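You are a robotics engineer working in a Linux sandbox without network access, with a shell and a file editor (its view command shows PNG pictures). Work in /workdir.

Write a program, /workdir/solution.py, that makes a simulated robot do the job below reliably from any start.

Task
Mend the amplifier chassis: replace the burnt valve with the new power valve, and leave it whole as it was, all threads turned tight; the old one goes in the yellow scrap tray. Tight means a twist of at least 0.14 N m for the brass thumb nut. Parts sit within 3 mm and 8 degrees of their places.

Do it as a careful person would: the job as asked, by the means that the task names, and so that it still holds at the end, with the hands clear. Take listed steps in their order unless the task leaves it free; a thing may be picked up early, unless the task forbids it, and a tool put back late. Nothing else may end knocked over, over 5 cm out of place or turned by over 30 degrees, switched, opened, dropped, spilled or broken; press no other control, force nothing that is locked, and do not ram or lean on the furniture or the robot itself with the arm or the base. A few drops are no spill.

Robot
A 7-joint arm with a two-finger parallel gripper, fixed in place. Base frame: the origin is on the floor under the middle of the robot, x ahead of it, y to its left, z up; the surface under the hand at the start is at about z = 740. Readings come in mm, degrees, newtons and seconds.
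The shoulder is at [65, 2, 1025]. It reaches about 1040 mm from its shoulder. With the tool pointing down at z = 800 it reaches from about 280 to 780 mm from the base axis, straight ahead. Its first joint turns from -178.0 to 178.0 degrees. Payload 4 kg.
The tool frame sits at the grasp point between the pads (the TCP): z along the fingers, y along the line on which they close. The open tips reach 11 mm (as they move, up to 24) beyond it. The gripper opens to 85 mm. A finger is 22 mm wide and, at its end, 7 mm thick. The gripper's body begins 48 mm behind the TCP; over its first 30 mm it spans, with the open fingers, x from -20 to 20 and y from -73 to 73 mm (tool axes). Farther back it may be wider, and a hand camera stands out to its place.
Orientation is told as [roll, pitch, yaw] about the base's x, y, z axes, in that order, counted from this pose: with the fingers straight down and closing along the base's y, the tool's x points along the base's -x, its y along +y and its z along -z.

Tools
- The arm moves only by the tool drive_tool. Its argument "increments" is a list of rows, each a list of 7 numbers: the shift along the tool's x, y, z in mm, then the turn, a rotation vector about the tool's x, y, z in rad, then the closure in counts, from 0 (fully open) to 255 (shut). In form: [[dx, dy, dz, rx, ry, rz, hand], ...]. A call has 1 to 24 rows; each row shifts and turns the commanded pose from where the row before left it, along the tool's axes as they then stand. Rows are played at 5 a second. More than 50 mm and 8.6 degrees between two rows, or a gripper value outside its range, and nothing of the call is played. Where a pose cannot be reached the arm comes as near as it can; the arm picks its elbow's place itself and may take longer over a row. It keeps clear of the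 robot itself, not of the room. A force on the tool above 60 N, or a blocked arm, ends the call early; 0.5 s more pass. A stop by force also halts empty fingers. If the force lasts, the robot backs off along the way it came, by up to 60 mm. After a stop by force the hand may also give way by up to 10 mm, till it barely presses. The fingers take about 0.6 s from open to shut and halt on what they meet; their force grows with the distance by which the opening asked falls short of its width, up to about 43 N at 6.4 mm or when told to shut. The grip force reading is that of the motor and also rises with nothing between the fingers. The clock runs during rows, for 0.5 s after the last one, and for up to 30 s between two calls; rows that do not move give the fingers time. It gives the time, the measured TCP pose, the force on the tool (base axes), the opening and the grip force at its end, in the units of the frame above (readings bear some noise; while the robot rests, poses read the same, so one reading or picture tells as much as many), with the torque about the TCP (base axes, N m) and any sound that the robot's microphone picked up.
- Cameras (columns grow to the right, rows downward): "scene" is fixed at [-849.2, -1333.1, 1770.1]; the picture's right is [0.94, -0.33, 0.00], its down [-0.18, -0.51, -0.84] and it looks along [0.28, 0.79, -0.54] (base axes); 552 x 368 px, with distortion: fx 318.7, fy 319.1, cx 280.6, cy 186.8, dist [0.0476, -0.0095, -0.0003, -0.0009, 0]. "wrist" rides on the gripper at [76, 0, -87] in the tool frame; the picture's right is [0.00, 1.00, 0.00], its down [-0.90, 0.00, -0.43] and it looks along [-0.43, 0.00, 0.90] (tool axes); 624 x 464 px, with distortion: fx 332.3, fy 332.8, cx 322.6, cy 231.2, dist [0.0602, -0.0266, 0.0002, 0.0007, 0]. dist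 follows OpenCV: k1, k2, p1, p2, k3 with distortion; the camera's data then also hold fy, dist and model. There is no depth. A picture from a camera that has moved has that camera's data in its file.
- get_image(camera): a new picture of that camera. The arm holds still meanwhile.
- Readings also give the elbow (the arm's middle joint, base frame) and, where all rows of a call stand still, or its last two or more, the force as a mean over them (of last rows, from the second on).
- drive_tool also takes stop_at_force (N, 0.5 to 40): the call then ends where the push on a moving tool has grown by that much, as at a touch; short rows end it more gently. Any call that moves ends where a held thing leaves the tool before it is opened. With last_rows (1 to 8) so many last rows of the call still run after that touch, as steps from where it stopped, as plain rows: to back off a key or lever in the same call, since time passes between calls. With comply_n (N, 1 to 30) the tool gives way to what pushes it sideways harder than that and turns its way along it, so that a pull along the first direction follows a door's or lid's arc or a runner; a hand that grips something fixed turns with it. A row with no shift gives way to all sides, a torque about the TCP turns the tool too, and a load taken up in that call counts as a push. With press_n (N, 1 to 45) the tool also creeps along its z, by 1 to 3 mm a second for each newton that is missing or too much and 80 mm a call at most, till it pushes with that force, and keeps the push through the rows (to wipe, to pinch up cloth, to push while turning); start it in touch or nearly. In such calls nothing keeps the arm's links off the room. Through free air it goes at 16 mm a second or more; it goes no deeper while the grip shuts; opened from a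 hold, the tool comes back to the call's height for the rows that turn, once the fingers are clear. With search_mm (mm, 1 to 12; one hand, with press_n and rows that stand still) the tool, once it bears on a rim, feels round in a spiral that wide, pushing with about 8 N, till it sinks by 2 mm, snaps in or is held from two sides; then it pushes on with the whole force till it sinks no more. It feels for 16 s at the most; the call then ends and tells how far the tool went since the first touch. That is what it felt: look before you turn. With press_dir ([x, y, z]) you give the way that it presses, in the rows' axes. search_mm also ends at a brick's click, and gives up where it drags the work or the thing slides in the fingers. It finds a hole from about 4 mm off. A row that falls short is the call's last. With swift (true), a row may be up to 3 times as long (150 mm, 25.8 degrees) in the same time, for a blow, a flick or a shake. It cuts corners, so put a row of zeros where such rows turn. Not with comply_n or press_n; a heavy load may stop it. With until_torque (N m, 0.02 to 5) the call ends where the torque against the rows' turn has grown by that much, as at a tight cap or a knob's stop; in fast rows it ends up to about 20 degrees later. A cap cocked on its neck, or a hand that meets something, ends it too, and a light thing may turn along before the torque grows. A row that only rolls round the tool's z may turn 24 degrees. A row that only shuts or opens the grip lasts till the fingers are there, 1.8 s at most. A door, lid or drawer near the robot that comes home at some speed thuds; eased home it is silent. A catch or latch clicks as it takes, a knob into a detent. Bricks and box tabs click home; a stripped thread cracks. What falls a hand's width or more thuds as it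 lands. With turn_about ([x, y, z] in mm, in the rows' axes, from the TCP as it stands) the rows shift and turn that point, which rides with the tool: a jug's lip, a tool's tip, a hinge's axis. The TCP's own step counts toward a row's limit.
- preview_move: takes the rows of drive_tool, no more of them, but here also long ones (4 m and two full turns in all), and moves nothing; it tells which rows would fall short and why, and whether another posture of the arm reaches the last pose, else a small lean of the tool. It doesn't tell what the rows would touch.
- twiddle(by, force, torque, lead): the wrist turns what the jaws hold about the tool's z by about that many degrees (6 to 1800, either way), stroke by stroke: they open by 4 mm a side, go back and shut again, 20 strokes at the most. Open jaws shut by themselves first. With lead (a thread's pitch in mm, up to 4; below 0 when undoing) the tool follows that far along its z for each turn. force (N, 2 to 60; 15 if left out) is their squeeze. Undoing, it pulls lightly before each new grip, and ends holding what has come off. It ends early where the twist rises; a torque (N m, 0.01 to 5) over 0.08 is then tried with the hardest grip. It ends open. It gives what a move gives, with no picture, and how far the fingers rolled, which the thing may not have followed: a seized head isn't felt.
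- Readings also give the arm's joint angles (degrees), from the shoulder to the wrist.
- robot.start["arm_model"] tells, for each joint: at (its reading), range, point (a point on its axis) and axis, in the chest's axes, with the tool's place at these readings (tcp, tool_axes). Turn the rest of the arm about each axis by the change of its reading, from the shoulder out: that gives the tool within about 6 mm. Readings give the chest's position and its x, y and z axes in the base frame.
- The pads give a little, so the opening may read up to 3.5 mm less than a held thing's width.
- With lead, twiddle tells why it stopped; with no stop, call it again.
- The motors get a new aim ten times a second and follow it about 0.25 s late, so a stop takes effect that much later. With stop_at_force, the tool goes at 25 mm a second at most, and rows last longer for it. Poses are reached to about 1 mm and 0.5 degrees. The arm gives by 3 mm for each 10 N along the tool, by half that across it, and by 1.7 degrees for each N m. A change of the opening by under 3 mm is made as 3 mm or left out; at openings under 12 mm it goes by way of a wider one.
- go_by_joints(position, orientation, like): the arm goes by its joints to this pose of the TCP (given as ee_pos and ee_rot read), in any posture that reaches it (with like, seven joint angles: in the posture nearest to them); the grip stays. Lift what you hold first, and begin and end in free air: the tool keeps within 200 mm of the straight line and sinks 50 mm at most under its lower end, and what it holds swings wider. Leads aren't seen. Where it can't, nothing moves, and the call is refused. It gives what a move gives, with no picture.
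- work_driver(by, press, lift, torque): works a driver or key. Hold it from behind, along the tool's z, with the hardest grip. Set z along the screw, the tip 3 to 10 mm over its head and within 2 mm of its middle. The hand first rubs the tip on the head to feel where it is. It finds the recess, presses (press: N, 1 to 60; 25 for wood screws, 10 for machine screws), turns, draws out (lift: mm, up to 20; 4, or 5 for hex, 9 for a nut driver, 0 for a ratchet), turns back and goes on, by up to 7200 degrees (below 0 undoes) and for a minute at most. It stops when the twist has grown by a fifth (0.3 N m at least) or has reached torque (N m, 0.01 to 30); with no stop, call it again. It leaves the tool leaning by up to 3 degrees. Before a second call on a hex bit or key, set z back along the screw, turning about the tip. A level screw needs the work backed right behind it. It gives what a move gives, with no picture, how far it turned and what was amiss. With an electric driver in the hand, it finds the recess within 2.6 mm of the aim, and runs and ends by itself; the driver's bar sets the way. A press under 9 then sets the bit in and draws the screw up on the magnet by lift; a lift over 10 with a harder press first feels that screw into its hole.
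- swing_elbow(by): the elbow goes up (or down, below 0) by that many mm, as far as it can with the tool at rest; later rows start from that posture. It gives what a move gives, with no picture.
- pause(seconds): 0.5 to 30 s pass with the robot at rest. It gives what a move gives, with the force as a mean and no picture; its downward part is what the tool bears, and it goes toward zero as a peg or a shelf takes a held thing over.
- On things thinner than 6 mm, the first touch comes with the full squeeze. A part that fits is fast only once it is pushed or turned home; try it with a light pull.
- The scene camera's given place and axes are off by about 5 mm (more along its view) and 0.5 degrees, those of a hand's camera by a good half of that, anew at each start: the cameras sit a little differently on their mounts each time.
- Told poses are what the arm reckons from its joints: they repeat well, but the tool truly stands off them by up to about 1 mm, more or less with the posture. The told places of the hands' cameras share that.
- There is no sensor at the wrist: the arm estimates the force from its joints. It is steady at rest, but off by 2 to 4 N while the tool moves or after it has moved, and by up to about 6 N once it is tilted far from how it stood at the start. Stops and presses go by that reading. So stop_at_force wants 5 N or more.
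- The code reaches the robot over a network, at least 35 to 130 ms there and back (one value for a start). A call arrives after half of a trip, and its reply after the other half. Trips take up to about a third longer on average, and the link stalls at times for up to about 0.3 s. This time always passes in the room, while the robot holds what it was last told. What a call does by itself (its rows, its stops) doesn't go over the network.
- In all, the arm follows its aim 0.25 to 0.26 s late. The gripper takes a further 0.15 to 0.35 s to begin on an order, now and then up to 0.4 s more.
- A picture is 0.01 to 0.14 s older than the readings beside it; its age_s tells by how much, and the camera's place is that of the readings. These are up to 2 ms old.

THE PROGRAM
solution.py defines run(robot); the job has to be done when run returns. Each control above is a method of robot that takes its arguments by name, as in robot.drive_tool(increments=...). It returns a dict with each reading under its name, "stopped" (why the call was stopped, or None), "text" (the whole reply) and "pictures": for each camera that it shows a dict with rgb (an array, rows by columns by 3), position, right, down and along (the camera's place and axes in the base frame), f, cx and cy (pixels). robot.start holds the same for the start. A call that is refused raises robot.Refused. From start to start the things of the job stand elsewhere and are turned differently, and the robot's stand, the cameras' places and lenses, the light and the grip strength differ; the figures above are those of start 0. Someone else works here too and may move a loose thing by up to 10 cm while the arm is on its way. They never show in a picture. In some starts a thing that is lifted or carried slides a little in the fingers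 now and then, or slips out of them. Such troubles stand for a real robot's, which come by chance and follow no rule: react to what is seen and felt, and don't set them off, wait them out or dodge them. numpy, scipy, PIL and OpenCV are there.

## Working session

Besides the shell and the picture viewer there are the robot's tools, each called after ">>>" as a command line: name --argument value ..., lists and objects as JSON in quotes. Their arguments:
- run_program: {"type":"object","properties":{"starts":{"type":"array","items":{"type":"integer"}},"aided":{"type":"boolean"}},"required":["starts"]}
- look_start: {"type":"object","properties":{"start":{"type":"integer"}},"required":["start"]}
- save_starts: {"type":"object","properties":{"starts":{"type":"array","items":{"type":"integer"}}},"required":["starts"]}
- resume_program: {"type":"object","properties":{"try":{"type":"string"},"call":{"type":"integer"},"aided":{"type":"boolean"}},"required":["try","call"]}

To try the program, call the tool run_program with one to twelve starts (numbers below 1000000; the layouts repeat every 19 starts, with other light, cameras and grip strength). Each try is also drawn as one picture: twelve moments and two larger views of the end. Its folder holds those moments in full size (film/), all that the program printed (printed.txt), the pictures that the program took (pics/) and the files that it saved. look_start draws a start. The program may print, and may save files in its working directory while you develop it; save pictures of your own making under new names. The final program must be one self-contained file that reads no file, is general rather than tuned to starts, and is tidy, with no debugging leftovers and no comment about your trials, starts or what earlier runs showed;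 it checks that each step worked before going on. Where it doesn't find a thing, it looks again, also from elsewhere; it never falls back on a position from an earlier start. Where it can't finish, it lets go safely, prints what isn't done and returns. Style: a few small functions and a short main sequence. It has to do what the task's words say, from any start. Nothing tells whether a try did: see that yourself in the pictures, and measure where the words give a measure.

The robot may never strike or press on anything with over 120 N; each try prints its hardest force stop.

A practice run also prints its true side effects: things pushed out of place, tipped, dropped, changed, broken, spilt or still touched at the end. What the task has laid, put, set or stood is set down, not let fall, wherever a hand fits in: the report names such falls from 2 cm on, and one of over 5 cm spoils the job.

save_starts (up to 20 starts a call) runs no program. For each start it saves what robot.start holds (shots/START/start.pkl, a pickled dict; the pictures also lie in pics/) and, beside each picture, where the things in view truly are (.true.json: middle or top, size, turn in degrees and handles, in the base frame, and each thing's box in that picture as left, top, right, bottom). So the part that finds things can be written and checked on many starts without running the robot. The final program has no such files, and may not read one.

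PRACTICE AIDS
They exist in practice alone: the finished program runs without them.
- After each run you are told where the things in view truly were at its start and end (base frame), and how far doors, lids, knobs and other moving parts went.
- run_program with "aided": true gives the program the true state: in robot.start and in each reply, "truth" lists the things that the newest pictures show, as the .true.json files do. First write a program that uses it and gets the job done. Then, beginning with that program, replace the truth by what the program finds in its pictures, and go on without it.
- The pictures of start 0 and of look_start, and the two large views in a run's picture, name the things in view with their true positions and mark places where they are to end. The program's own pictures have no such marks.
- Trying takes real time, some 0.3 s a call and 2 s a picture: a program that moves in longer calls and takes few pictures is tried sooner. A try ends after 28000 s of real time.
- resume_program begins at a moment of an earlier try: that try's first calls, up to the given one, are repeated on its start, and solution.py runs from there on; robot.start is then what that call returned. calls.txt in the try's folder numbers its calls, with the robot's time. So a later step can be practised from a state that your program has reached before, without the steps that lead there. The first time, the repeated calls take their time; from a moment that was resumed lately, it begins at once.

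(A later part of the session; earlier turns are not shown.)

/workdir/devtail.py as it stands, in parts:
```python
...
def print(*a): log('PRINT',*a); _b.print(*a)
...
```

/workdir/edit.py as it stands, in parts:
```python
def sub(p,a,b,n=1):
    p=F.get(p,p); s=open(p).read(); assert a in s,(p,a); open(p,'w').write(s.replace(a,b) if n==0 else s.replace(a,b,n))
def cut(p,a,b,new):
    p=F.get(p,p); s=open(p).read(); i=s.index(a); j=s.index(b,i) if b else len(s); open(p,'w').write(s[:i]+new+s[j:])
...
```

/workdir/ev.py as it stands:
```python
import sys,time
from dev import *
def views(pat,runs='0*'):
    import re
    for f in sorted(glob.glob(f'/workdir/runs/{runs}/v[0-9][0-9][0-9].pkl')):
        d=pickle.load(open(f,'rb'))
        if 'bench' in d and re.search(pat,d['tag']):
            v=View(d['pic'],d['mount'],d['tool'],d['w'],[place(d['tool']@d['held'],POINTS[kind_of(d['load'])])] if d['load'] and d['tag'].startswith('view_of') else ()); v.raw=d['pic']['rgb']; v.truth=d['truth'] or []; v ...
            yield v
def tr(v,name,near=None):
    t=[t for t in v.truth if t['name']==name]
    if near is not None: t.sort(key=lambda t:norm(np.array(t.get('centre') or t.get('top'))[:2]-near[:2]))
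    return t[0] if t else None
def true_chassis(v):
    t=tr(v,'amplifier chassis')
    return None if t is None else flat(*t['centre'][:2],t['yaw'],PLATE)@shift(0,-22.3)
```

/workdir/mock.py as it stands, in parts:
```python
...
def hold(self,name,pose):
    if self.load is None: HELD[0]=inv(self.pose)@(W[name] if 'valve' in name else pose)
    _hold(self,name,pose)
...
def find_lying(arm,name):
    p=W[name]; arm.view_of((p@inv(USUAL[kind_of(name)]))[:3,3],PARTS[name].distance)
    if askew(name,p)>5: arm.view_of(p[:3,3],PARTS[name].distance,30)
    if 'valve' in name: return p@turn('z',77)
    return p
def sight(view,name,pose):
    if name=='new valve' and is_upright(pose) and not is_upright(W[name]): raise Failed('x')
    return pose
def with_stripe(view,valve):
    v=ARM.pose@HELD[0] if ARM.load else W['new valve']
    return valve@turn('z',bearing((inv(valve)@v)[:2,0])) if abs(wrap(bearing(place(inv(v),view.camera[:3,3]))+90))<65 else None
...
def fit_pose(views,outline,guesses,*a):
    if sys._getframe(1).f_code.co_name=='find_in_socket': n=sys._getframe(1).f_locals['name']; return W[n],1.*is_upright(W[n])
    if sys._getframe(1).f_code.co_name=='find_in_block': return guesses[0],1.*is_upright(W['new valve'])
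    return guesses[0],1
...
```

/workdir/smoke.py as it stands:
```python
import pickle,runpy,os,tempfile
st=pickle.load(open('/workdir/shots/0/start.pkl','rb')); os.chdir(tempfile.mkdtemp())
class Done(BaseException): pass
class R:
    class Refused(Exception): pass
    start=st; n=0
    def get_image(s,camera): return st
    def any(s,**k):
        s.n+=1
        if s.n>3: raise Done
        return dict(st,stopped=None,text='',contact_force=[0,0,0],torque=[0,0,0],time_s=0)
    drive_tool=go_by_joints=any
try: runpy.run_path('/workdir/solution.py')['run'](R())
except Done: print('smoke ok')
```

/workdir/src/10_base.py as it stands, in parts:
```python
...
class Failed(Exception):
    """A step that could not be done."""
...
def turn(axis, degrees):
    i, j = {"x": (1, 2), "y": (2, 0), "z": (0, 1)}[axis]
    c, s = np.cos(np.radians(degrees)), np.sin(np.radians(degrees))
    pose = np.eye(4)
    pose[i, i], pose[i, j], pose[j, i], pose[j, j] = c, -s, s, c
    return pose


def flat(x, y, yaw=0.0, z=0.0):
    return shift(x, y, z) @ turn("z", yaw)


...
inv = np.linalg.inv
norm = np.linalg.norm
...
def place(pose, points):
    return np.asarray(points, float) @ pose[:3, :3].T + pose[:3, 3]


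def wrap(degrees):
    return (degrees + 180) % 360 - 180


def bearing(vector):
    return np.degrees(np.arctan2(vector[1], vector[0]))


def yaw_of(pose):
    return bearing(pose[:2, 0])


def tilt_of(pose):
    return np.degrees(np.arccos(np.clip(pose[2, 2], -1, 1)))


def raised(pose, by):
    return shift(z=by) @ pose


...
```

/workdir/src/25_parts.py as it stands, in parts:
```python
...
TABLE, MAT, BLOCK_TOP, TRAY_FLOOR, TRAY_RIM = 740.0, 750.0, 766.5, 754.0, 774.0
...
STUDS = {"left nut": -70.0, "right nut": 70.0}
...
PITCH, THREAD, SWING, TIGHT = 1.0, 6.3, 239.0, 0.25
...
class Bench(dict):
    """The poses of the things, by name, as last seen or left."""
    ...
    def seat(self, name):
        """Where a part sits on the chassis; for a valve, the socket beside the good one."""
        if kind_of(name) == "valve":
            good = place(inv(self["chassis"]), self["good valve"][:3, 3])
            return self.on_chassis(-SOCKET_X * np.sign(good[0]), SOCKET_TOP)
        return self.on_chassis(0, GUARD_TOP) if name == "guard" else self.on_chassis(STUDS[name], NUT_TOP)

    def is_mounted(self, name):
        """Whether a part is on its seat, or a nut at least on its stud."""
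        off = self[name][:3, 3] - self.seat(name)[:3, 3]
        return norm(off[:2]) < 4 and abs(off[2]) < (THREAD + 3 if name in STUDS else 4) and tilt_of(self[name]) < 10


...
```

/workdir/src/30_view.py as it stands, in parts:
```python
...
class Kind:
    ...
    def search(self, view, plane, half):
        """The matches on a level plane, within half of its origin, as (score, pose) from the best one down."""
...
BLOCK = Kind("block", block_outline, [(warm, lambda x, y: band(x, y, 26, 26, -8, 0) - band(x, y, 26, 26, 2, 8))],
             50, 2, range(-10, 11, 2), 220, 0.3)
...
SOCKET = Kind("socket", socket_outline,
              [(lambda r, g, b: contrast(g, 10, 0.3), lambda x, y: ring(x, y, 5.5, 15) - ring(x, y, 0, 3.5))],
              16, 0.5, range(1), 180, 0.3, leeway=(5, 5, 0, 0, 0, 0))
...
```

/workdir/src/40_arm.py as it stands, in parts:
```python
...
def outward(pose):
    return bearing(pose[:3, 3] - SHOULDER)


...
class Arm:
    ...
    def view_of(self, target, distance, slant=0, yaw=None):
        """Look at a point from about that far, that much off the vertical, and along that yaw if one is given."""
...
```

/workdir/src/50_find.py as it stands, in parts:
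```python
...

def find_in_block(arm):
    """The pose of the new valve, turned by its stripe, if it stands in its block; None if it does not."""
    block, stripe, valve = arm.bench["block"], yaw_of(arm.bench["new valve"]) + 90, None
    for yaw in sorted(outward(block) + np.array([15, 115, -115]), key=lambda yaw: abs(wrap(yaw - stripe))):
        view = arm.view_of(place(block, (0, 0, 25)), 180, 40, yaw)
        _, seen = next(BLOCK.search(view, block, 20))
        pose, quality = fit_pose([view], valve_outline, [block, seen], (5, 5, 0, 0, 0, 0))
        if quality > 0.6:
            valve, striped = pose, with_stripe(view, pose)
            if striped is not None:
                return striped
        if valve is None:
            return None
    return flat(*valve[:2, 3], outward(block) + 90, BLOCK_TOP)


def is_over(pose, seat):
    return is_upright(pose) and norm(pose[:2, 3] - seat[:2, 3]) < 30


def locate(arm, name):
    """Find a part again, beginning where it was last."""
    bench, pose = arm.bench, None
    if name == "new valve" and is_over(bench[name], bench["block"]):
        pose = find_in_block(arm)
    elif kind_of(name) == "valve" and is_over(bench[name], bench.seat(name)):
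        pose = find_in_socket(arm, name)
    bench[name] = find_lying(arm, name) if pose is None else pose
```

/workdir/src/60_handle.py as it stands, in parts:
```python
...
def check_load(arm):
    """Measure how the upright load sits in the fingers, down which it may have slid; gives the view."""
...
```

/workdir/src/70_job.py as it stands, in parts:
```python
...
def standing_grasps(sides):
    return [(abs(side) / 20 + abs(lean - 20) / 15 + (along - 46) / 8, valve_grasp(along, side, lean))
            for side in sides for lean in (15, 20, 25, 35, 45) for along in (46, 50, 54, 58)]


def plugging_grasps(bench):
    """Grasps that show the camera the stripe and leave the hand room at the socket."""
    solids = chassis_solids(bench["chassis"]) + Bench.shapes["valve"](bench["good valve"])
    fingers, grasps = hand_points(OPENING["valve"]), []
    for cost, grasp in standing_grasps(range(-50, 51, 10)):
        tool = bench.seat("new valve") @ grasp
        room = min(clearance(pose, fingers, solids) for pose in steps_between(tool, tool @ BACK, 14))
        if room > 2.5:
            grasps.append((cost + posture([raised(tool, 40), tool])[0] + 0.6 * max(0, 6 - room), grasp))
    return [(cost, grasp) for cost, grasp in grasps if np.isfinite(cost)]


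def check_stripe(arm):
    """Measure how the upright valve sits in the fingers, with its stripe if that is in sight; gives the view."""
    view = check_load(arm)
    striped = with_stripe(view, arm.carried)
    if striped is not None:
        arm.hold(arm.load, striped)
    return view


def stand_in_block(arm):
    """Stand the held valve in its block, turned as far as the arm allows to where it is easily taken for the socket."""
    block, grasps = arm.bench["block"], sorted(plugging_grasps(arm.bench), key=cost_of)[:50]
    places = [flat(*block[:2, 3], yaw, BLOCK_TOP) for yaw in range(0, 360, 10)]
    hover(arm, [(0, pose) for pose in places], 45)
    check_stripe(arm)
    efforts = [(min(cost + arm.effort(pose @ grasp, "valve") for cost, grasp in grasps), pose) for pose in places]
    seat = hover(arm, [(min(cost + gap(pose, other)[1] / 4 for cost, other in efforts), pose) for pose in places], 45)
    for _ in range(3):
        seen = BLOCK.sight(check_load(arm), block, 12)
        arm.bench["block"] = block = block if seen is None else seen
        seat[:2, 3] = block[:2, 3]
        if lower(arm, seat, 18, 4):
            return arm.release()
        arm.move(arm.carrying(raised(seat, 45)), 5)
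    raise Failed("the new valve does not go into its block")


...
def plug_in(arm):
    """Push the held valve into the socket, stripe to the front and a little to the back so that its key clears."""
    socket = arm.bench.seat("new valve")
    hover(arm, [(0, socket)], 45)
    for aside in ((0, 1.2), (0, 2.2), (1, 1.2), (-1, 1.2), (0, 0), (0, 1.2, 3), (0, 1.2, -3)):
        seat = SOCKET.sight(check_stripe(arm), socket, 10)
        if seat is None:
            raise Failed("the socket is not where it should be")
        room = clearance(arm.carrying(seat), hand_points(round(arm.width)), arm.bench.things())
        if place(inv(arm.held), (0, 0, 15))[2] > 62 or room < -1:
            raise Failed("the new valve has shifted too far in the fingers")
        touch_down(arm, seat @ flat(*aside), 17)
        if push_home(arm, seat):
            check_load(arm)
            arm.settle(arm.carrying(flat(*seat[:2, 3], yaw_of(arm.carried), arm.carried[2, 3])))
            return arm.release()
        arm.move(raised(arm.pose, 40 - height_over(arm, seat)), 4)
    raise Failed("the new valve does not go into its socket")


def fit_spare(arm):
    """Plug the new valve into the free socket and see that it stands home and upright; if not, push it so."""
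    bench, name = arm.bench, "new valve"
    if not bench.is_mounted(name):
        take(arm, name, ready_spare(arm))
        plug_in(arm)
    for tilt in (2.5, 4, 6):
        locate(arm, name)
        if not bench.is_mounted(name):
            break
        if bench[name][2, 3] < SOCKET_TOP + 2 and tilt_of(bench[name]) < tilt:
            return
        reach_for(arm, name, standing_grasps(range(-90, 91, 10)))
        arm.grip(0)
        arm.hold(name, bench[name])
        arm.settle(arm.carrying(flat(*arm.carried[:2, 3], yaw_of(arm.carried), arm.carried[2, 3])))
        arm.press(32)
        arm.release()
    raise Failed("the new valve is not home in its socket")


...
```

View /workdir/pics/a.png

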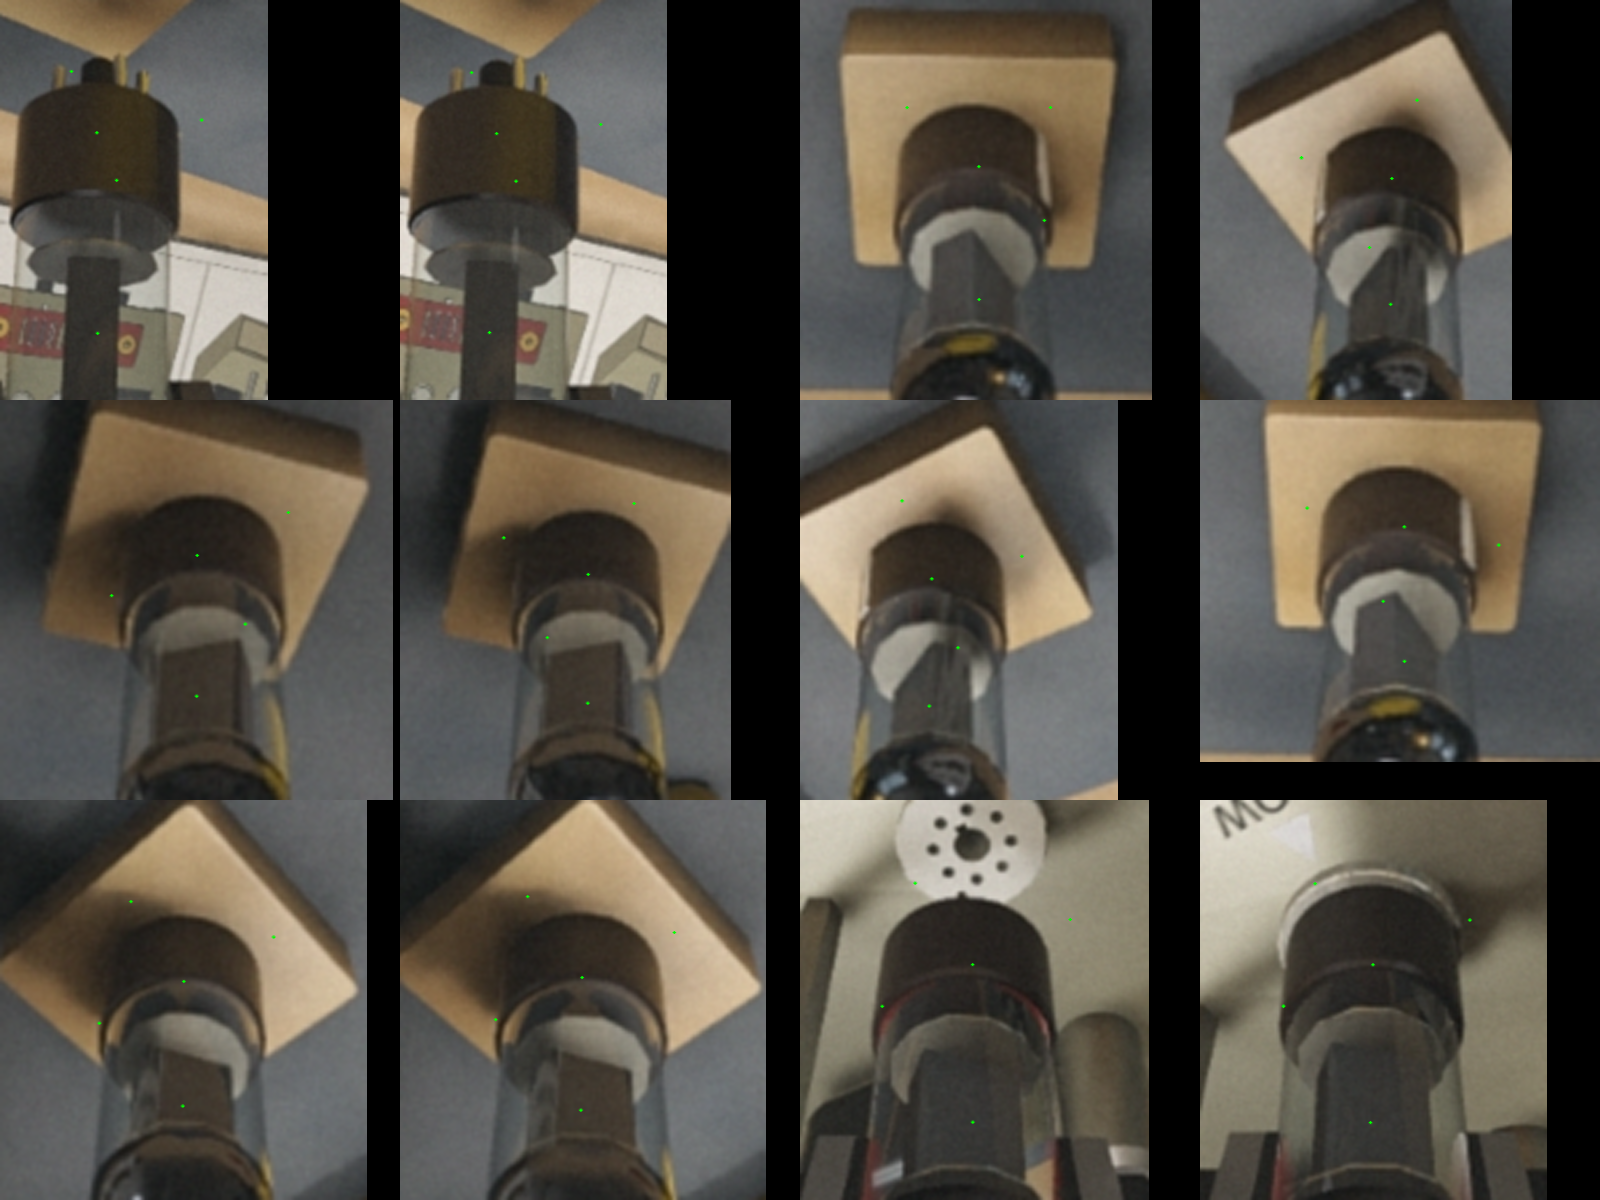

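```bash
cd /workdir; cat > t91.py <<'E'
from ev import *
import collections
rows=[]
for v in views('plug_in|find_in_socket|find_in_block|check_stripe','02[0-7]*'):
    b=Bench(v.d['bench']); tag=v.d['tag']
    if 'find_in_socket' in tag: kind='socket'; p=b.seat('new valve')
    elif 'find_in_block' in tag: kind='block'; p=b['block']
    elif v.d['load']=='new valve': kind='hand' if 'plug_in' in tag else 'hand2'; p=v.d['tool']@v.d['held']
    else: continue
    t=tr(v,'power valve',p[:3,3])
    if t is None or t.get('tilt',0)>10 or norm(np.array(t['centre'][:2])-p[:2,3])>8: continue
    if kind.startswith('hand'):
        q,qual=fit_pose([v],valve_outline,[raised(p,-s) for s in range(0,25,6)],(2,2,3,1.5,1.5,1.5))
    else:
        q,qual=fit_pose([v],valve_outline,[p],(5,5,0,0,0,0))
    s=with_stripe(v,q)
    off=wrap(t['yaw']-90-bearing(v.camera[:3,3]-q[:3,3]))
    err=None if s is None else wrap(yaw_of(s)-t['yaw'])
    rows.append((kind,v.id,round(off),None if err is None else round(err,1),round(qual,2)))
pickle.dump(rows,open('t91.pkl','wb'))
for kind in ('hand','hand2','socket','block'):
    print(kind)
    for lo in range(0,180,5):
        r=[x for x in rows if x[0]==kind and lo<=abs(x[2])<lo+5]
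        if r: 
            e=[x[3] for x in r if x[3] is not None]
            print('  off',lo,'n',len(r),'seen',len(e),'maxerr',max(map(abs,e),default=None), [x[1] for x in r if x[3] is None][:3] if lo<60 else '')
E
time python t91.py; grep -h "press<push_home" runs/02[0-7]*/log.txt | grep -c snap; for d in runs/02[0-7]*; do echo $d $(grep -c "push_home" $d/log.txt) $(grep -c "snap" $d/log.txt); done | awk '$3!=1'
```

```text
hand
  off 0 n 56 seen 56 maxerr 1.0 []
  off 5 n 5 seen 5 maxerr 1.1 []
  off 10 n 40 seen 40 maxerr 1.4 []
  off 15 n 49 seen 49 maxerr 2.0 []
  off 20 n 30 seen 30 maxerr 1.7 []
  off 50 n 2 seen 1 maxerr 2.4 ['023_start161:043']
  off 160 n 2 seen 0 maxerr None 
hand2
  off 5 n 1 seen 1 maxerr 0.0 []
  off 10 n 2 seen 2 maxerr 0.8 []
  off 15 n 5 seen 5 maxerr 1.0 []
  off 20 n 4 seen 4 maxerr 0.7 []
  off 25 n 4 seen 4 maxerr 1.2 []
  off 30 n 2 seen 2 maxerr 1.7 []
  off 35 n 5 seen 5 maxerr 2.0 []
  off 40 n 3 seen 3 maxerr 2.5 []
  off 45 n 1 seen 1 maxerr 1.9 []
  off 50 n 2 seen 0 maxerr None ['021_start142:034', '023_start161:020']
  off 55 n 1 seen 0 maxerr None ['023_start160:025']
  off 70 n 7 seen 0 maxerr None 
  off 75 n 5 seen 0 maxerr None 
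  off 85 n 7 seen 0 maxerr None 
  off 90 n 4 seen 0 maxerr None 
  off 95 n 6 seen 0 maxerr None 
  off 100 n 7 seen 0 maxerr None 
  off 105 n 9 seen 0 maxerr None 
  off 110 n 1 seen 0 maxerr None 
  off 115 n 1 seen 0 maxerr None 
  off 130 n 1 seen 0 maxerr None 
  off 135 n 2 seen 0 maxerr None 
  off 150 n 1 seen 0 maxerr None 
  off 160 n 3 seen 0 maxerr None 
  off 165 n 1 seen 0 maxerr None 
  off 175 n 1 seen 0 maxerr None 
socket
  off 20 n 2 seen 2 maxerr 1.5 []
  off 30 n 5 seen 5 maxerr 1.8 []
  off 35 n 13 seen 13 maxerr 2.4 []
  off 40 n 17 seen 16 maxerr 3.9 ['027_start191:044']
  off 45 n 16 seen 10 maxerr 3.3 ['023_start161:045', '023_start163:045', '025_start169:044']
  off 50 n 15 seen 1 maxerr 3.6 ['023_start152:032', '023_start154:031', '023_start162:083']
  off 55 n 11 seen 0 maxerr None ['023_start152:031', '023_start155:043', '023_start156:035']
  off 60 n 3 seen 0 maxerr None 
  off 80 n 1 seen 0 maxerr None 
  off 175 n 1 seen 0 maxerr None 
block
  off 0 n 10 seen 10 maxerr 0.8 []
  off 5 n 12 seen 12 maxerr 1.3 []
  off 10 n 10 seen 10 maxerr 1.8 []
  off 15 n 17 seen 17 maxerr 1.7 []
  off 20 n 2 seen 2 maxerr 0.8 []
  off 25 n 15 seen 15 maxerr 2.2 []
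  off 30 n 18 seen 18 maxerr 2.6 []
  off 35 n 3 seen 3 maxerr 1.7 []
  off 40 n 7 seen 5 maxerr 2.4 ['025_start166:016', '026_start187:021']
  off 45 n 6 seen 6 maxerr 2.7 []
  off 50 n 3 seen 3 maxerr 3.2 []
  off 55 n 6 seen 0 maxerr None ['023_start153:015', '023_start153:034', '025_start172:016']
  off 60 n 6 seen 0 maxerr None 
  off 65 n 2 seen 0 maxerr None 
  off 70 n 2 seen 0 maxerr None 
  off 75 n 3 seen 0 maxerr None 
  off 80 n 1 seen 0 maxerr None 
  off 90 n 1 seen 0 maxerr None 
  off 95 n 1 seen 0 maxerr None 
  off 110 n 1 seen 0 maxerr None 
  off 115 n 3 seen 0 maxerr None 
  off 120 n 4 seen 0 maxerr None 
  off 125 n 4 seen 0 maxerr None 
  off 130 n 4 seen 0 maxerr None 
  off 135 n 2 seen 0 maxerr None 
  off 145 n 2 seen 0 maxerr None 
  off 150 n 5 seen 0 maxerr None 
  off 155 n 3 seen 0 maxerr None 
  off 160 n 1 seen 0 maxerr None 
  off 165 n 3 seen 0 maxerr None 
  off 170 n 3 seen 0 maxerr None 
  off 175 n 1 seen 0 maxerr None 
40
runs/020_start116 0 3
runs/020_start118 0 6
runs/020_start119 0 5
runs/020_start121 0 6
runs/020_start123 0 5
runs/020_start125 0 6
runs/020_start126 0 5
runs/020_start128 0 0
runs/020_start129 0 6
runs/020_start130 0 4
runs/020_start132 0 6
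runs/021_start126 0 0
runs/021_start133 0 0
runs/021_start134 0 0
runs/021_start135 0 0
runs/021_start136 0 0
runs/021_start137 0 0
runs/021_start138 0 0
runs/021_start139 0 0
runs/021_start141 0 0
runs/021_start142 0 0
runs/021_start144 0 0
runs/021_start146 0 0
runs/022_start152 0 0
runs/022_start153 0 0
runs/022_start154 0 0
runs/022_start155 0 0
runs/022_start156 0 0
runs/022_start157 0 0
runs/022_start158 0 0
runs/022_start159 0 0
runs/022_start160 0 0
runs/022_start161 0 0
runs/022_start162 0 0
runs/022_start163 0 0
runs/023_start158 0 0
runs/024_start153
runs/025_start165 0 0
runs/025_start172 0 0
runs/025_start174 0 0
runs/026_start177 0 0
runs/026_start183 0 0
runs/027_start202 2 0
real	1m47.402s
user	1m36.238s
sys	0m6.667s
grep: runs/024_start153/log.txt: No such file or directory
grep: runs/024_start153/log.txt: No such file or directory
```

```bash
cd /workdir; cat edit.py; cat mock.py; cat build.sh
```

```text
def sub(p,a,b,n=1):
    p=F.get(p,p); s=open(p).read(); assert a in s,(p,a); open(p,'w').write(s.replace(a,b) if n==0 else s.replace(a,b,n))
def cut(p,a,b,new):
    p=F.get(p,p); s=open(p).read(); i=s.index(a); j=s.index(b,i) if b else len(s); open(p,'w').write(s[:i]+new+s[j:])
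F=dict(B='src/10_base.py',R='src/20_hand.py',P='src/25_parts.py',V='src/30_view.py',A='src/40_arm.py',F='src/50_find.py',H='src/60_handle.py',J='src/70_job.py')
"""planning check without the simulator: mock.py LAYOUT[,stripe[,flip]] ..."""
import sys,time,json
from dev import *
exec(compile(''.join(open(f).read() for f in sorted(glob.glob('/workdir/src/[0-9]*.py'))),'solution.py','exec'))
W={}; OUT=[]
AX={1:-177,3:-5,6:120,8:-57,13:-1,16:5,17:-38}
def world(i,stripe=0,flipdome=0):
    t=things(i); b=true_board(i)
    if 'amplifier board' in t: c,y=t['amplifier board'][0]; b=flat(*c[:2],y)
    if i==6: b=flat(*place(flat(437,469,-47),(-200,-122,0))[:2],-47)
    b=raised(b,MAT); W.clear(); W['board']=b; W['block']=b@BLOCK_ON_BOARD
    c,y=t['red valve guard'][0]; W['chassis']=ch=flat(*c[:2],y,PLATE)
    c,y=t['yellow scrap tray inside'][0]; W['tray']=flat(*c[:2],y,770)
    c,y=t['spare'][0]
    W['new valve']=flat(*W['block'][:2,3],y,BLOCK_TOP) if c[2]>780 else flat(*c[:2],AX.get(i,y+85+190*flipdome),765.1)@LYING@turn('z',stripe)
    W['guard']=ch@shift(z=GUARD_TOP-PLATE); W['burnt valve']=ch@shift(28,0,5); W['good valve']=ch@shift(-28,0,5)
    for n,x in STUDS.items(): W[n]=ch@shift(x,0,NUT_TOP-PLATE)
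class Robot:
    class Refused(Exception): pass
    def __init__(s,i):
        st=pickle.load(open(f'shots/{i}/start.pkl','rb')); s.start=st; s.cmd=tool_of(st['ee_pos'],st['ee_rot']); s.w=85.3; s.q=np.array(st['joint angles']); s.t=0; s.n=0; s.shut=21
    def reply(s,stopped=None,**k):
        s.n+=1
        return dict(ee_pos=s.cmd[:3,3].tolist(),ee_rot=Rotation.from_matrix((s.cmd@DOWN)[:3,:3]).as_euler('xyz',degrees=True),gripper_width=s.w,stopped=stopped,text='snap',**{'joint angles':s.q,'fingers rolled':10},**k)
    def drive_tool(s,increments,stop_at_force=None,**o):
        assert len(increments)<=24; json.dumps([increments,o])
        for r in increments:
            assert norm(r[:3])<=50 and (np.degrees(norm(r[3:6]))<=8.6 or (norm(r[:5])<1e-9 and np.degrees(abs(r[5]))<=24)) and 0<=r[6]<=255,r
            new=s.cmd@twist(np.r_[r[:3],np.degrees(r[3:6])])
            qs=joint_angles([new],np.arange(-60,61,10))[:,0]; ok=np.all((qs>JOINT_LOW)&(qs<JOINT_HIGH),axis=1)
            if not ok.any(): print('   SHORT',new[:3,3],sys._getframe(2).f_code.co_name,sys._getframe(3).f_code.co_name); return s.reply('fell short')
            d=np.where(ok,np.abs(np.nan_to_num(qs)-s.q).max(1),1e9)
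            if d.min()>60: print('   JUMP',s.q,qs[d.argmin()],sys._getframe(2).f_code.co_name,sys._getframe(3).f_code.co_name)
            s.q=qs[d.argmin()]; s.cmd=new; s.t+=.2
            s.w=85.3*(1-r[6]/255) if r[6]<255 else s.shut
        s.t+=.5
        if stop_at_force==7 and ARM.load:
            s.cmd=raised(s.cmd,5 if sys._getframe(2).f_code.co_name=='put_down' else 3); return s.reply('touch')
        return s.reply()
    def go_by_joints(s,position,orientation,like):
        json.dumps([position,orientation,like])
        if mast_room(np.linspace(s.q,like,12)).min()<-20: print('   REFUSED',s.q.round(),np.round(like)); raise s.Refused('mast')
        s.cmd=tool_of(position,orientation); s.t+=np.abs(s.q-like).max()/20+.5; s.q=np.array(like); return s.reply()
    def twiddle(s,by,**o):
        json.dumps([by,o]); s.t+=25; s.w=21 if by<0 else 31
        return s.reply('it has come off' if by<0 else 'the torque')
class V:
    def __init__(s,arm): s.camera=arm.pose@CAMERA
Arm.look=lambda self,past_load=False:V(self)
_hold,_rel,_reach,_lift=Arm.hold,Arm.release,reach_for,lift
HELD=[None]; DROP={}
def hold(self,name,pose):
    if self.load is None: HELD[0]=inv(self.pose)@(W[name] if 'valve' in name else pose)
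    _hold(self,name,pose)
def settled(n,p):
    """how a part that is let go comes to rest"""
    k=kind_of(n)
    if k=='valve' and (is_upright(p) or p[2,3]>800): return p
    if k=='valve':
        a=bearing(p[:2,2]); c=place(p,(0,0,31)); q=flat(*c[:2],a,765.1+4*(norm(c[:2]-W['tray'][:2,3])<50))@LYING; roll=bearing((inv(q)@p)[:2,0]); return q@turn('z',roll)
    if k=='nut':
        t=tilt_of(p); t=0 if t<36 else 47 if t<62 else 90 if t<142 else 180
        return ARM.bench.rest(n,shift(*place(p,(0,0,-6.5)))@turn('z',bearing(p[:2,2]) if t%180 else yaw_of(p))@turn('y',t)@shift(z=6.5),lowest(n,p)+5) if not ARM.bench.is_mounted(n) else p
    if ARM.bench.is_mounted(n): return p
    t=tilt_of(p); q=flat(*place(p,(0,0,-8.5))[:2],yaw_of(p),800)
    roll=90*np.sign(p[2,1]) if abs(p[2,1])>.85 else 0 if t<90 else 180
    q=shift(*(unit(p[:2,0])*84*(1-norm(p[:2,0]))*np.sign(p[2,0])))@q
    return ARM.bench.rest(n,q@turn('x',roll)@shift(z=8.5),755)
def rel(self):
    n=self.load; pose=self.pose@HELD[0]; tool=self.pose
    p=place(inv(W['board']),self.carried[:3,3]); OUT.append(f'put {n.split()[0]}({p[0]:.0f},{p[1]:.0f})t{180-tilt_of(tool):.0f}'+(f' askew{askew(n,pose):.0f}' if askew(n,pose)>8 and not is_upright(pose)|('valve' not in n) or 'valve' not in n and askew(n,pose)>8 else ''))
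    _rel(self); W[n]=settled(n,pose)
def reach_for(arm,name,grasps):
    _reach(arm,name,grasps); g=inv(arm.bench[name])@arm.pose
    arm.robot.shut=np.ptp(place(inv(g),POINTS[kind_of(name)])[:,1])-1.5
    if 'valve' in name or askew(name,arm.bench[name])>5: OUT.append(f'take {name.split()[0]} lean{180-tilt_of(g):.0f} tilt{180-tilt_of(arm.pose):.0f} z{place(g,(0,0,15))[2]:.0f}')
def lift(arm):
    _lift(arm); n=arm.load
    if n in DROP and DROP[n][0]==0:
        W[n]=DROP.pop(n)[1]; arm.load=None; arm.bench[n]=W[n]; OUT.append('DROP '+n); raise Failed('dropped')
    if n in DROP: DROP[n][0]-=1
Arm.hold,Arm.release=hold,rel
def find(arm,kind,guess):
    arm.view_of(guess[:3,3],kind.distance); return W[kind.name]
def find_lying(arm,name):
    p=W[name]; arm.view_of((p@inv(USUAL[kind_of(name)]))[:3,3],PARTS[name].distance)
    if askew(name,p)>5: arm.view_of(p[:3,3],PARTS[name].distance,30)
    if 'valve' in name: return p@turn('z',77)
    return p
def sight(view,name,pose):
    if name=='new valve' and is_upright(pose) and not is_upright(W[name]): raise Failed('x')
    return pose
def with_stripe(view,valve):
    v=ARM.pose@HELD[0] if ARM.load else W['new valve']
    return valve@turn('z',bearing((inv(valve)@v)[:2,0])) if abs(wrap(bearing(place(inv(v),view.camera[:3,3]))+90))<65 else None
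Kind.search=lambda self,view,guess,half:iter([(1,guess)])
Kind.sight=lambda self,view,guess,half:guess
def fit_pose(views,outline,guesses,*a):
    if sys._getframe(1).f_code.co_name=='find_in_socket': n=sys._getframe(1).f_locals['name']; return W[n],1.*is_upright(W[n])
    if sys._getframe(1).f_code.co_name=='find_in_block': return guesses[0],1.*is_upright(W['new valve'])
    return guesses[0],1
def survey(arm):
    b=arm.bench; arm.view_of(W['board'][:3,3],560)
    for n in ('board','chassis'): b[n]=W[n]
    b['guard']=W['guard']; find(arm,CHASSIS,b['chassis'])
    near=min(map(b.seat,STUDS),key=lambda p:norm(p[:2,3]))
    for side,height in ((60,140),(60,55),(-60,55),(-120,110)): arm.travel(shift(*near[:3,3])@shift(z=height)@hand(outward(near)+side))
    b.update(W); b['new valve']=b['block']
def tell_valves_apart(arm): arm.view_of(arm.bench.on_chassis(0,GUARD_TOP)[:3,3],200)
_init=Arm.__init__
def init(self,*a):
    global ARM
    _init(self,*a); ARM=self
Arm.__init__=init
if __name__=='__main__':
  for a in sys.argv[1:]:
    i,stripe,fl=(list(map(int,a.split(',')))+[0,0])[:3]
    world(i,stripe,fl); r=Robot(i); OUT.clear(); t0=time.time()
    run(r)
    print(a,f'sim {r.t:.0f} calls {r.n} cpu {time.time()-t0:.0f}',' | '.join(OUT if len(OUT)<18 else OUT[:9]+OUT[-1:]),flush=True)
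#!/bin/bash
# build.sh [extra files]  -> solution.py
cd /workdir; cat src/[0-9]*.py "$@" > solution.py; python3 -m py_compile solution.py && python3 smoke.py 2>&1 | tail -4
```

```bash
cd /workdir; cat > e1.py <<'E'
from edit import *
cut('F','def find_in_block','def is_over','''def find_in_block(arm):
    """The pose of the new valve if it stands in its block; None if it does not."""
    block = arm.bench["block"]
    view = arm.view_of(place(block, (0, 0, 25)), 180, 40, outward(block) + 15)
    _, seen = next(BLOCK.search(view, block, 20))
    valve, quality = fit_pose([view], valve_outline, [block, seen], (5, 5, 0, 0, 0, 0))
    return flat(*valve[:2, 3], yaw_of(arm.bench["new valve"]), BLOCK_TOP) if quality > 0.6 else None


def find_stripe(arm, valve):
    """A standing valve's pose turned by its stripe, which is looked for from all round, first where it should be."""
    for side in range(0, 360, 45):
        view = arm.view_of(place(valve, (0, 0, 25)), 180, 40, yaw_of(valve) + 90 + side)
        seen, quality = fit_pose([view], valve_outline, [valve], (3, 3, 0, 0, 0, 0))
        striped = with_stripe(view, seen)
        if quality > 0.55 and striped is not None:
            return valve @ turn("z", yaw_of(inv(valve) @ striped))
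    raise Failed("the stripe of the new valve is not seen")


''')
sub('F','''    bench[name] = find_lying(arm, name) if pose is None else pose
''','''    bench[name] = find_lying(arm, name) if pose is None else pose
    if name == "new valve" and pose is not None:
        bench[name] = find_stripe(arm, pose)
''')
cut('J','def check_stripe','def stand_in_block','''def check_stripe(arm, view):
    """Note how the upright valve is turned in the fingers; tells if the view shows its stripe for that."""
    striped = with_stripe(view, arm.carried)
    if striped is not None:
        arm.hold(arm.load, striped)
    return striped is not None


''')
sub('J','''    check_stripe(arm)
''','''    check_stripe(arm, check_load(arm))
''')
sub('J','''        seat = SOCKET.sight(check_stripe(arm), socket, 10)
        if seat is None:
            raise Failed("the socket is not where it should be")
''','''        view = check_load(arm)
        seat = SOCKET.sight(view, socket, 10)
        if seat is None or not check_stripe(arm, view):
            raise Failed("the socket or the valve's stripe is not where it should be")
''')
sub('J','standing_grasps(range(-50, 51, 10))','standing_grasps(range(-30, 31, 10))')
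sub('J','see that it stands home and upright; if not, push it so.','see that it stands home, upright and stripe to the arrow.')
sub('P','''        """Whether a part is on its seat, or a nut at least on its stud."""
        off = self[name][:3, 3] - self.seat(name)[:3, 3]
        return norm(off[:2]) < 4 and abs(off[2]) < (THREAD + 3 if name in STUDS else 4) and tilt_of(self[name]) < 10
''','''        """Whether a part is on its seat, the new valve the right way round, or a nut at least on its stud."""
        off = inv(self.seat(name)) @ self[name]
        return (norm(off[:2, 3]) < 4 and abs(off[2, 3]) < (THREAD + 3 if name in STUDS else 4) and tilt_of(off) < 10
                and (name != "new valve" or abs(yaw_of(off)) < 8))
''')
sub('mock.py','+90))<65 else None','+90))<38 else None')
E
python e1.py; ./build.sh devtail.py; export OMP_NUM_THREADS=1; (python mock.py 0 1 2 3,100 4 5 6,200 7 8,300 9 > m1.txt 2>&1 &  python mock.py 10 11 12 13,50 14 15 16,150 17,250 18 12,254 > m2.txt 2>&1; wait); cut -c1-330 m1.txt m2.txt
```

```text
Trouble: the arm fell short of its pose.
smoke ok
The amplifier is mended.
0 sim 626 calls 211 cpu 26 put left(-40,110)t0 | put right(80,-70)t0 | put guard(60,50)t0 | take burnt lean45 tilt45 z52 | put burnt(250,-75)t45 | take new lean20 tilt20 z58 | put new(-107,-58)t20 | put guard(-130,-42)t0
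   REFUSED [ 134.   39.   79.   83.  -35.   90. -102.] [  60.   17.    0.   78.   -0.   71. -120.]
   REFUSED [ 134.   39.   79.   83.  -35.   90. -102.] [  97.   28.   40.   80.  -18.   80. -111.]
   REFUSED [ 115.   34.   60.   81.  -26.   85. -106.] [  97.   28.   40.   80.  -18.   80. -111.]
   REFUSED [ 115.   34.   60.   81.  -26.   85. -106.] [  50.   15.    0.   75.    0.   90. -109.]
   REFUSED [ 115.   34.   60.   81.  -26.   85. -106.] [  83.   24.   30.   78.  -13.   87. -107.]
   REFUSED [ 115.   34.   60.   81.  -26.   85. -106.] [  99.   29.   45.   80.  -20.   86. -107.]
   REFUSED [ 78.  18.   0. 106.  25.  43. 116.] [ 52.  25.  -0.  96. -26.  53. -97.]
   REFUSED [ 78.  18.   0. 106.  25.  43. 116.] [ 65.  21.  -0. 101.  -1.  48.  10.]
   REFUSED [ 78.  18.   0. 106.  25.  43. 116.] [ 71.  20.  -0. 104.  12.  45.  63.]
   REFUSED [ 78.  18.   0. 106.  25.  43. 116.] [ 78.   4.   0. 106.  25.  43. 116.]
   REFUSED [ 78.  18.   0. 106.  25.  43. 116.] [ 78.  11.   0. 106.  25.  43. 116.]
   REFUSED [ 78.  18.   0. 106.  25.  43. 116.] [ 78.  15.   0. 106.  25.  43. 116.]
   REFUSED [ 78.  18.   0. 106.  25.  43. 116.] [ 78.   4.   0. 106.  25.  43. 116.]
   REFUSED [ 78.  18.   0. 106.  25.  43. 116.] [ 78.  11.   0. 106.  25.  43. 116.]
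   REFUSED [ 78.  18.   0. 106.  25.  43. 116.] [ 78.  15.   0. 106.  25.  43. 116.]
   JUMP [  6.56  49.38 -89.49 104.63  54.86  58.04 168.43] [102.07  49.94  88.03 102.21 -72.94  85.59 -76.22] swing travel
The amplifier is mended.
1 sim 721 calls 256 cpu 24 take new lean55 tilt39 z62 | put new(205,60)t55 | put left(-159,-110)t0 | put right(40,110)t0 | put guard(-220,10)t0 | take burnt lean45 tilt45 z52 | put burnt(247,-71)t25 askew22 | take new lean20 tilt20 z58 | put new(14,-59)t20 | put guard(-13,-51)t0
The amplifier is mended.
2 sim 601 calls 211 cpu 22 put left(-260,-90)t0 | put right(100,-70)t0 | put guard(60,90)t0 | take burnt lean45 tilt45 z52 | put burnt(249,-80)t45 | take new lean20 tilt20 z58 | put new(-82,-47)t20 | put guard(-108,-35)t0
The amplifier is mended.
3,100 sim 822 calls 281 cpu 35 take new lean104 tilt20 z45 | put new(-226,94)t14 | take new lean45 tilt47 z45 | put new(205,60)t45 | take new lean15 tilt15 z46 | put new(205,60)t15 | put left(-220,-30)t0 | put right(100,-110)t0 | put guard(-180,-110)t0 | take burnt lean45 tilt45 z48 | put burnt(249,-70)t45 | take new lean20 tilt
The amplifier is mended.
4 sim 658 calls 214 cpu 20 put left(-140,-90)t0 | put right(141,30)t0 | put guard(20,-90)t0 | take burnt lean45 tilt45 z48 | put burnt(195,-79)t45 | take new lean20 tilt20 z50 | put new(-15,31)t20 | put guard(-43,30)t0
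Trouble: the stripe of the new valve is not seen.
Trouble: the stripe of the new valve is not seen.
The amplifier is mended.
5 sim 841 calls 309 cpu 38 take new lean55 tilt39 z50 | put new(205,60)t55 | take new lean15 tilt15 z46 | put new(205,60)t15 | put left(100,-90)t0 | put right(120,-50)t0 | put guard(-240,10)t0 | take burnt lean45 tilt45 z48 | put burnt(249,-73)t45 | take new lean35 tilt35 z46 | put new(17,-5)t35 | put guard(-4,-23)t0
   REFUSED [117.  38.  83.  92. -34.  83. -91.] [ 50.  15.   0.  75.   0.  90. -95.]
   REFUSED [117.  38.  83.  92. -34.  83. -91.] [ 83.  26.  42.  84. -17.  87. -93.]
   REFUSED [117.  38.  83.  92. -34.  83. -91.] [100.  32.  63.  88. -26.  85. -92.]
The amplifier is mended.
6,200 sim 690 calls 247 cpu 28 take new lean45 tilt50 z45 | put new(205,60)t45 | put left(-239,-90)t0 | put right(181,-110)t0 | put guard(0,110)t0 | take burnt lean45 tilt45 z52 | put burnt(189,-27)t45 | take new lean20 tilt20 z50 | put new(-6,-67)t20 | put guard(-34,-69)t0
The amplifier is mended.
7 sim 602 calls 213 cpu 21 put left(-240,-90)t0 | put right(100,-50)t0 | put guard(40,-110)t0 | take burnt lean45 tilt45 z48 | put burnt(249,-71)t45 | take new lean35 tilt35 z46 | put new(-43,-9)t35 | put guard(-69,-20)t0
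The amplifier is mended.
8,300 sim 677 calls 248 cpu 29 take new lean92 tilt17 z62 | put new(52,-90)t2 | take new lean55 tilt37 z44 | put new(205,60)t55 | put left(-260,-90)t0 | put right(100,-50)t0 | put guard(60,-110)t0 | take burnt lean45 tilt45 z48 | put burnt(249,-81)t45 | take new lean35 tilt35 z46 | put new(-39,-15)t35 | put guard(-63,-29)t0
The amplifier is mended.
9 sim 739 calls 262 cpu 32 take new lean104 tilt12 z45 | put new(105,74)t14 | take new lean55 tilt37 z44 | put new(205,60)t55 | put left(-260,-90)t0 | put right(120,10)t0 | put guard(-180,90)t0 | take burnt lean45 tilt45 z52 | put burnt(249,-70)t45 | take new lean15 tilt15 z58 | put new(-34,-61)t15 | put guard(-62,-68)t0
The amplifier is mended.
10 sim 600 calls 207 cpu 23 put left(-260,-70)t0 | put right(120,-90)t0 | put guard(100,-30)t0 | take burnt lean45 tilt45 z48 | put burnt(250,-69)t45 | take new lean35 tilt35 z46 | put new(-27,9)t35 | put guard(-44,-13)t0
The amplifier is mended.
11 sim 718 calls 247 cpu 31 take new lean55 tilt44 z44 | put new(205,60)t55 | put left(-240,-70)t0 | put right(100,-30)t0 | put guard(40,-90)t0 | take burnt lean45 tilt45 z48 | put burnt(249,-81)t45 | take new lean35 tilt35 z46 | put new(-39,15)t35 | put guard(-65,6)t0
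The amplifier is mended.
12 sim 699 calls 245 cpu 27 take new lean55 tilt44 z44 | put new(205,60)t55 | put left(-259,-70)t0 | put right(121,10)t0 | put guard(380,-30)t0 | take burnt lean45 tilt45 z52 | put burnt(250,-75)t45 | take new lean15 tilt15 z58 | put new(-46,-11)t15 | put guard(-73,-7)t0
Trouble: the stripe of the new valve is not seen.
Trouble: the stripe of the new valve is not seen.
Trouble: the stripe of the new valve is not seen.
Trouble: the stripe of the new valve is not seen.
Trouble: the stripe of the new valve is not seen.
Trouble: the stripe of the new valve is not seen.
Not done: stand the new valve ready; take off the left nut; take off the right nut; take off the guard; tell which valve is burnt; take out the burnt valve; have both nuts at hand; plug in the new valve; put the guard back; tighten the left nut; tighten the right nut; see the burnt valve lie in the tray.
13,50 sim 534 calls 147 cpu 35 take new lean92 tilt27 z56 | put new(80,-22)t2 | take new lean45 tilt47 z45 | put new(205,60)t45
The amplifier is mended.
14 sim 776 calls 289 cpu 36 take new lean104 tilt17 z57 | put new(-172,111)t14 | take new lean45 tilt47 z45 | put new(205,60)t45 | take new lean15 tilt15 z46 | put new(205,60)t15 | put left(-200,30)t0 | put right(120,-111)t0 | put guard(-200,-70)t0 | take burnt lean45 tilt45 z52 | put burnt(249,-70)t45 | take new lean20 tilt20 z
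Trouble: the stripe of the new valve is not seen.
The amplifier is mended.
15 sim 856 calls 291 cpu 36 take new lean55 tilt39 z44 | put new(205,60)t55 | take new lean15 tilt15 z46 | put new(205,60)t15 | put left(101,-70)t0 | put right(-40,-90)t0 | put guard(80,-10)t0 | take burnt lean45 tilt45 z48 | put burnt(195,-69)t45 | take new lean35 tilt35 z46 | put new(-87,-2)t35 | put guard(-107,-22)t0
The amplifier is mended.
16,150 sim 716 calls 255 cpu 29 take new lean117 tilt30 z45 | put new(64,-77)t27 | take new lean55 tilt37 z44 | put new(205,60)t55 | put left(100,-110)t0 | put right(80,30)t0 | put guard(100,-30)t0 | take burnt lean45 tilt45 z48 | put burnt(249,-81)t45 | take new lean35 tilt35 z46 | put new(-68,-20)t35 | put guard(-90,-38)t0
The amplifier is mended.
17,250 sim 674 calls 243 cpu 30 take new lean104 tilt14 z63 | put new(96,44)t14 | take new lean55 tilt37 z44 | put new(205,60)t55 | put left(-259,-70)t0 | put right(100,10)t0 | put guard(-100,-110)t0 | take burnt lean45 tilt45 z52 | put burnt(249,-80)t45 | take new lean20 tilt20 z50 | put new(-68,15)t20 | put guard(-96,16)t0
Trouble: the stripe of the new valve is not seen.
The amplifier is mended.
18 sim 816 calls 285 cpu 34 take new lean45 tilt47 z45 | put new(205,60)t45 | take new lean20 tilt20 z46 | put new(205,60)t20 | put left(-220,-50)t0 | put right(120,-70)t0 | put guard(20,-110)t0 | take burnt lean45 tilt45 z48 | put burnt(249,-81)t45 | take new lean35 tilt35 z46 | put new(-13,11)t35 | put guard(-40,4)t0
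The amplifier is mended.
12,254 sim 680 calls 248 cpu 29 take new lean92 tilt3 z44 | put new(140,98)t2 | take new lean45 tilt47 z33 | put new(205,60)t45 | put left(-259,-70)t0 | put right(121,10)t0 | put guard(380,-30)t0 | take burnt lean45 tilt45 z52 | put burnt(250,-75)t45 | take new lean20 tilt20 z50 | put new(-46,-11)t20 | put guard(-73,-7)t0
```

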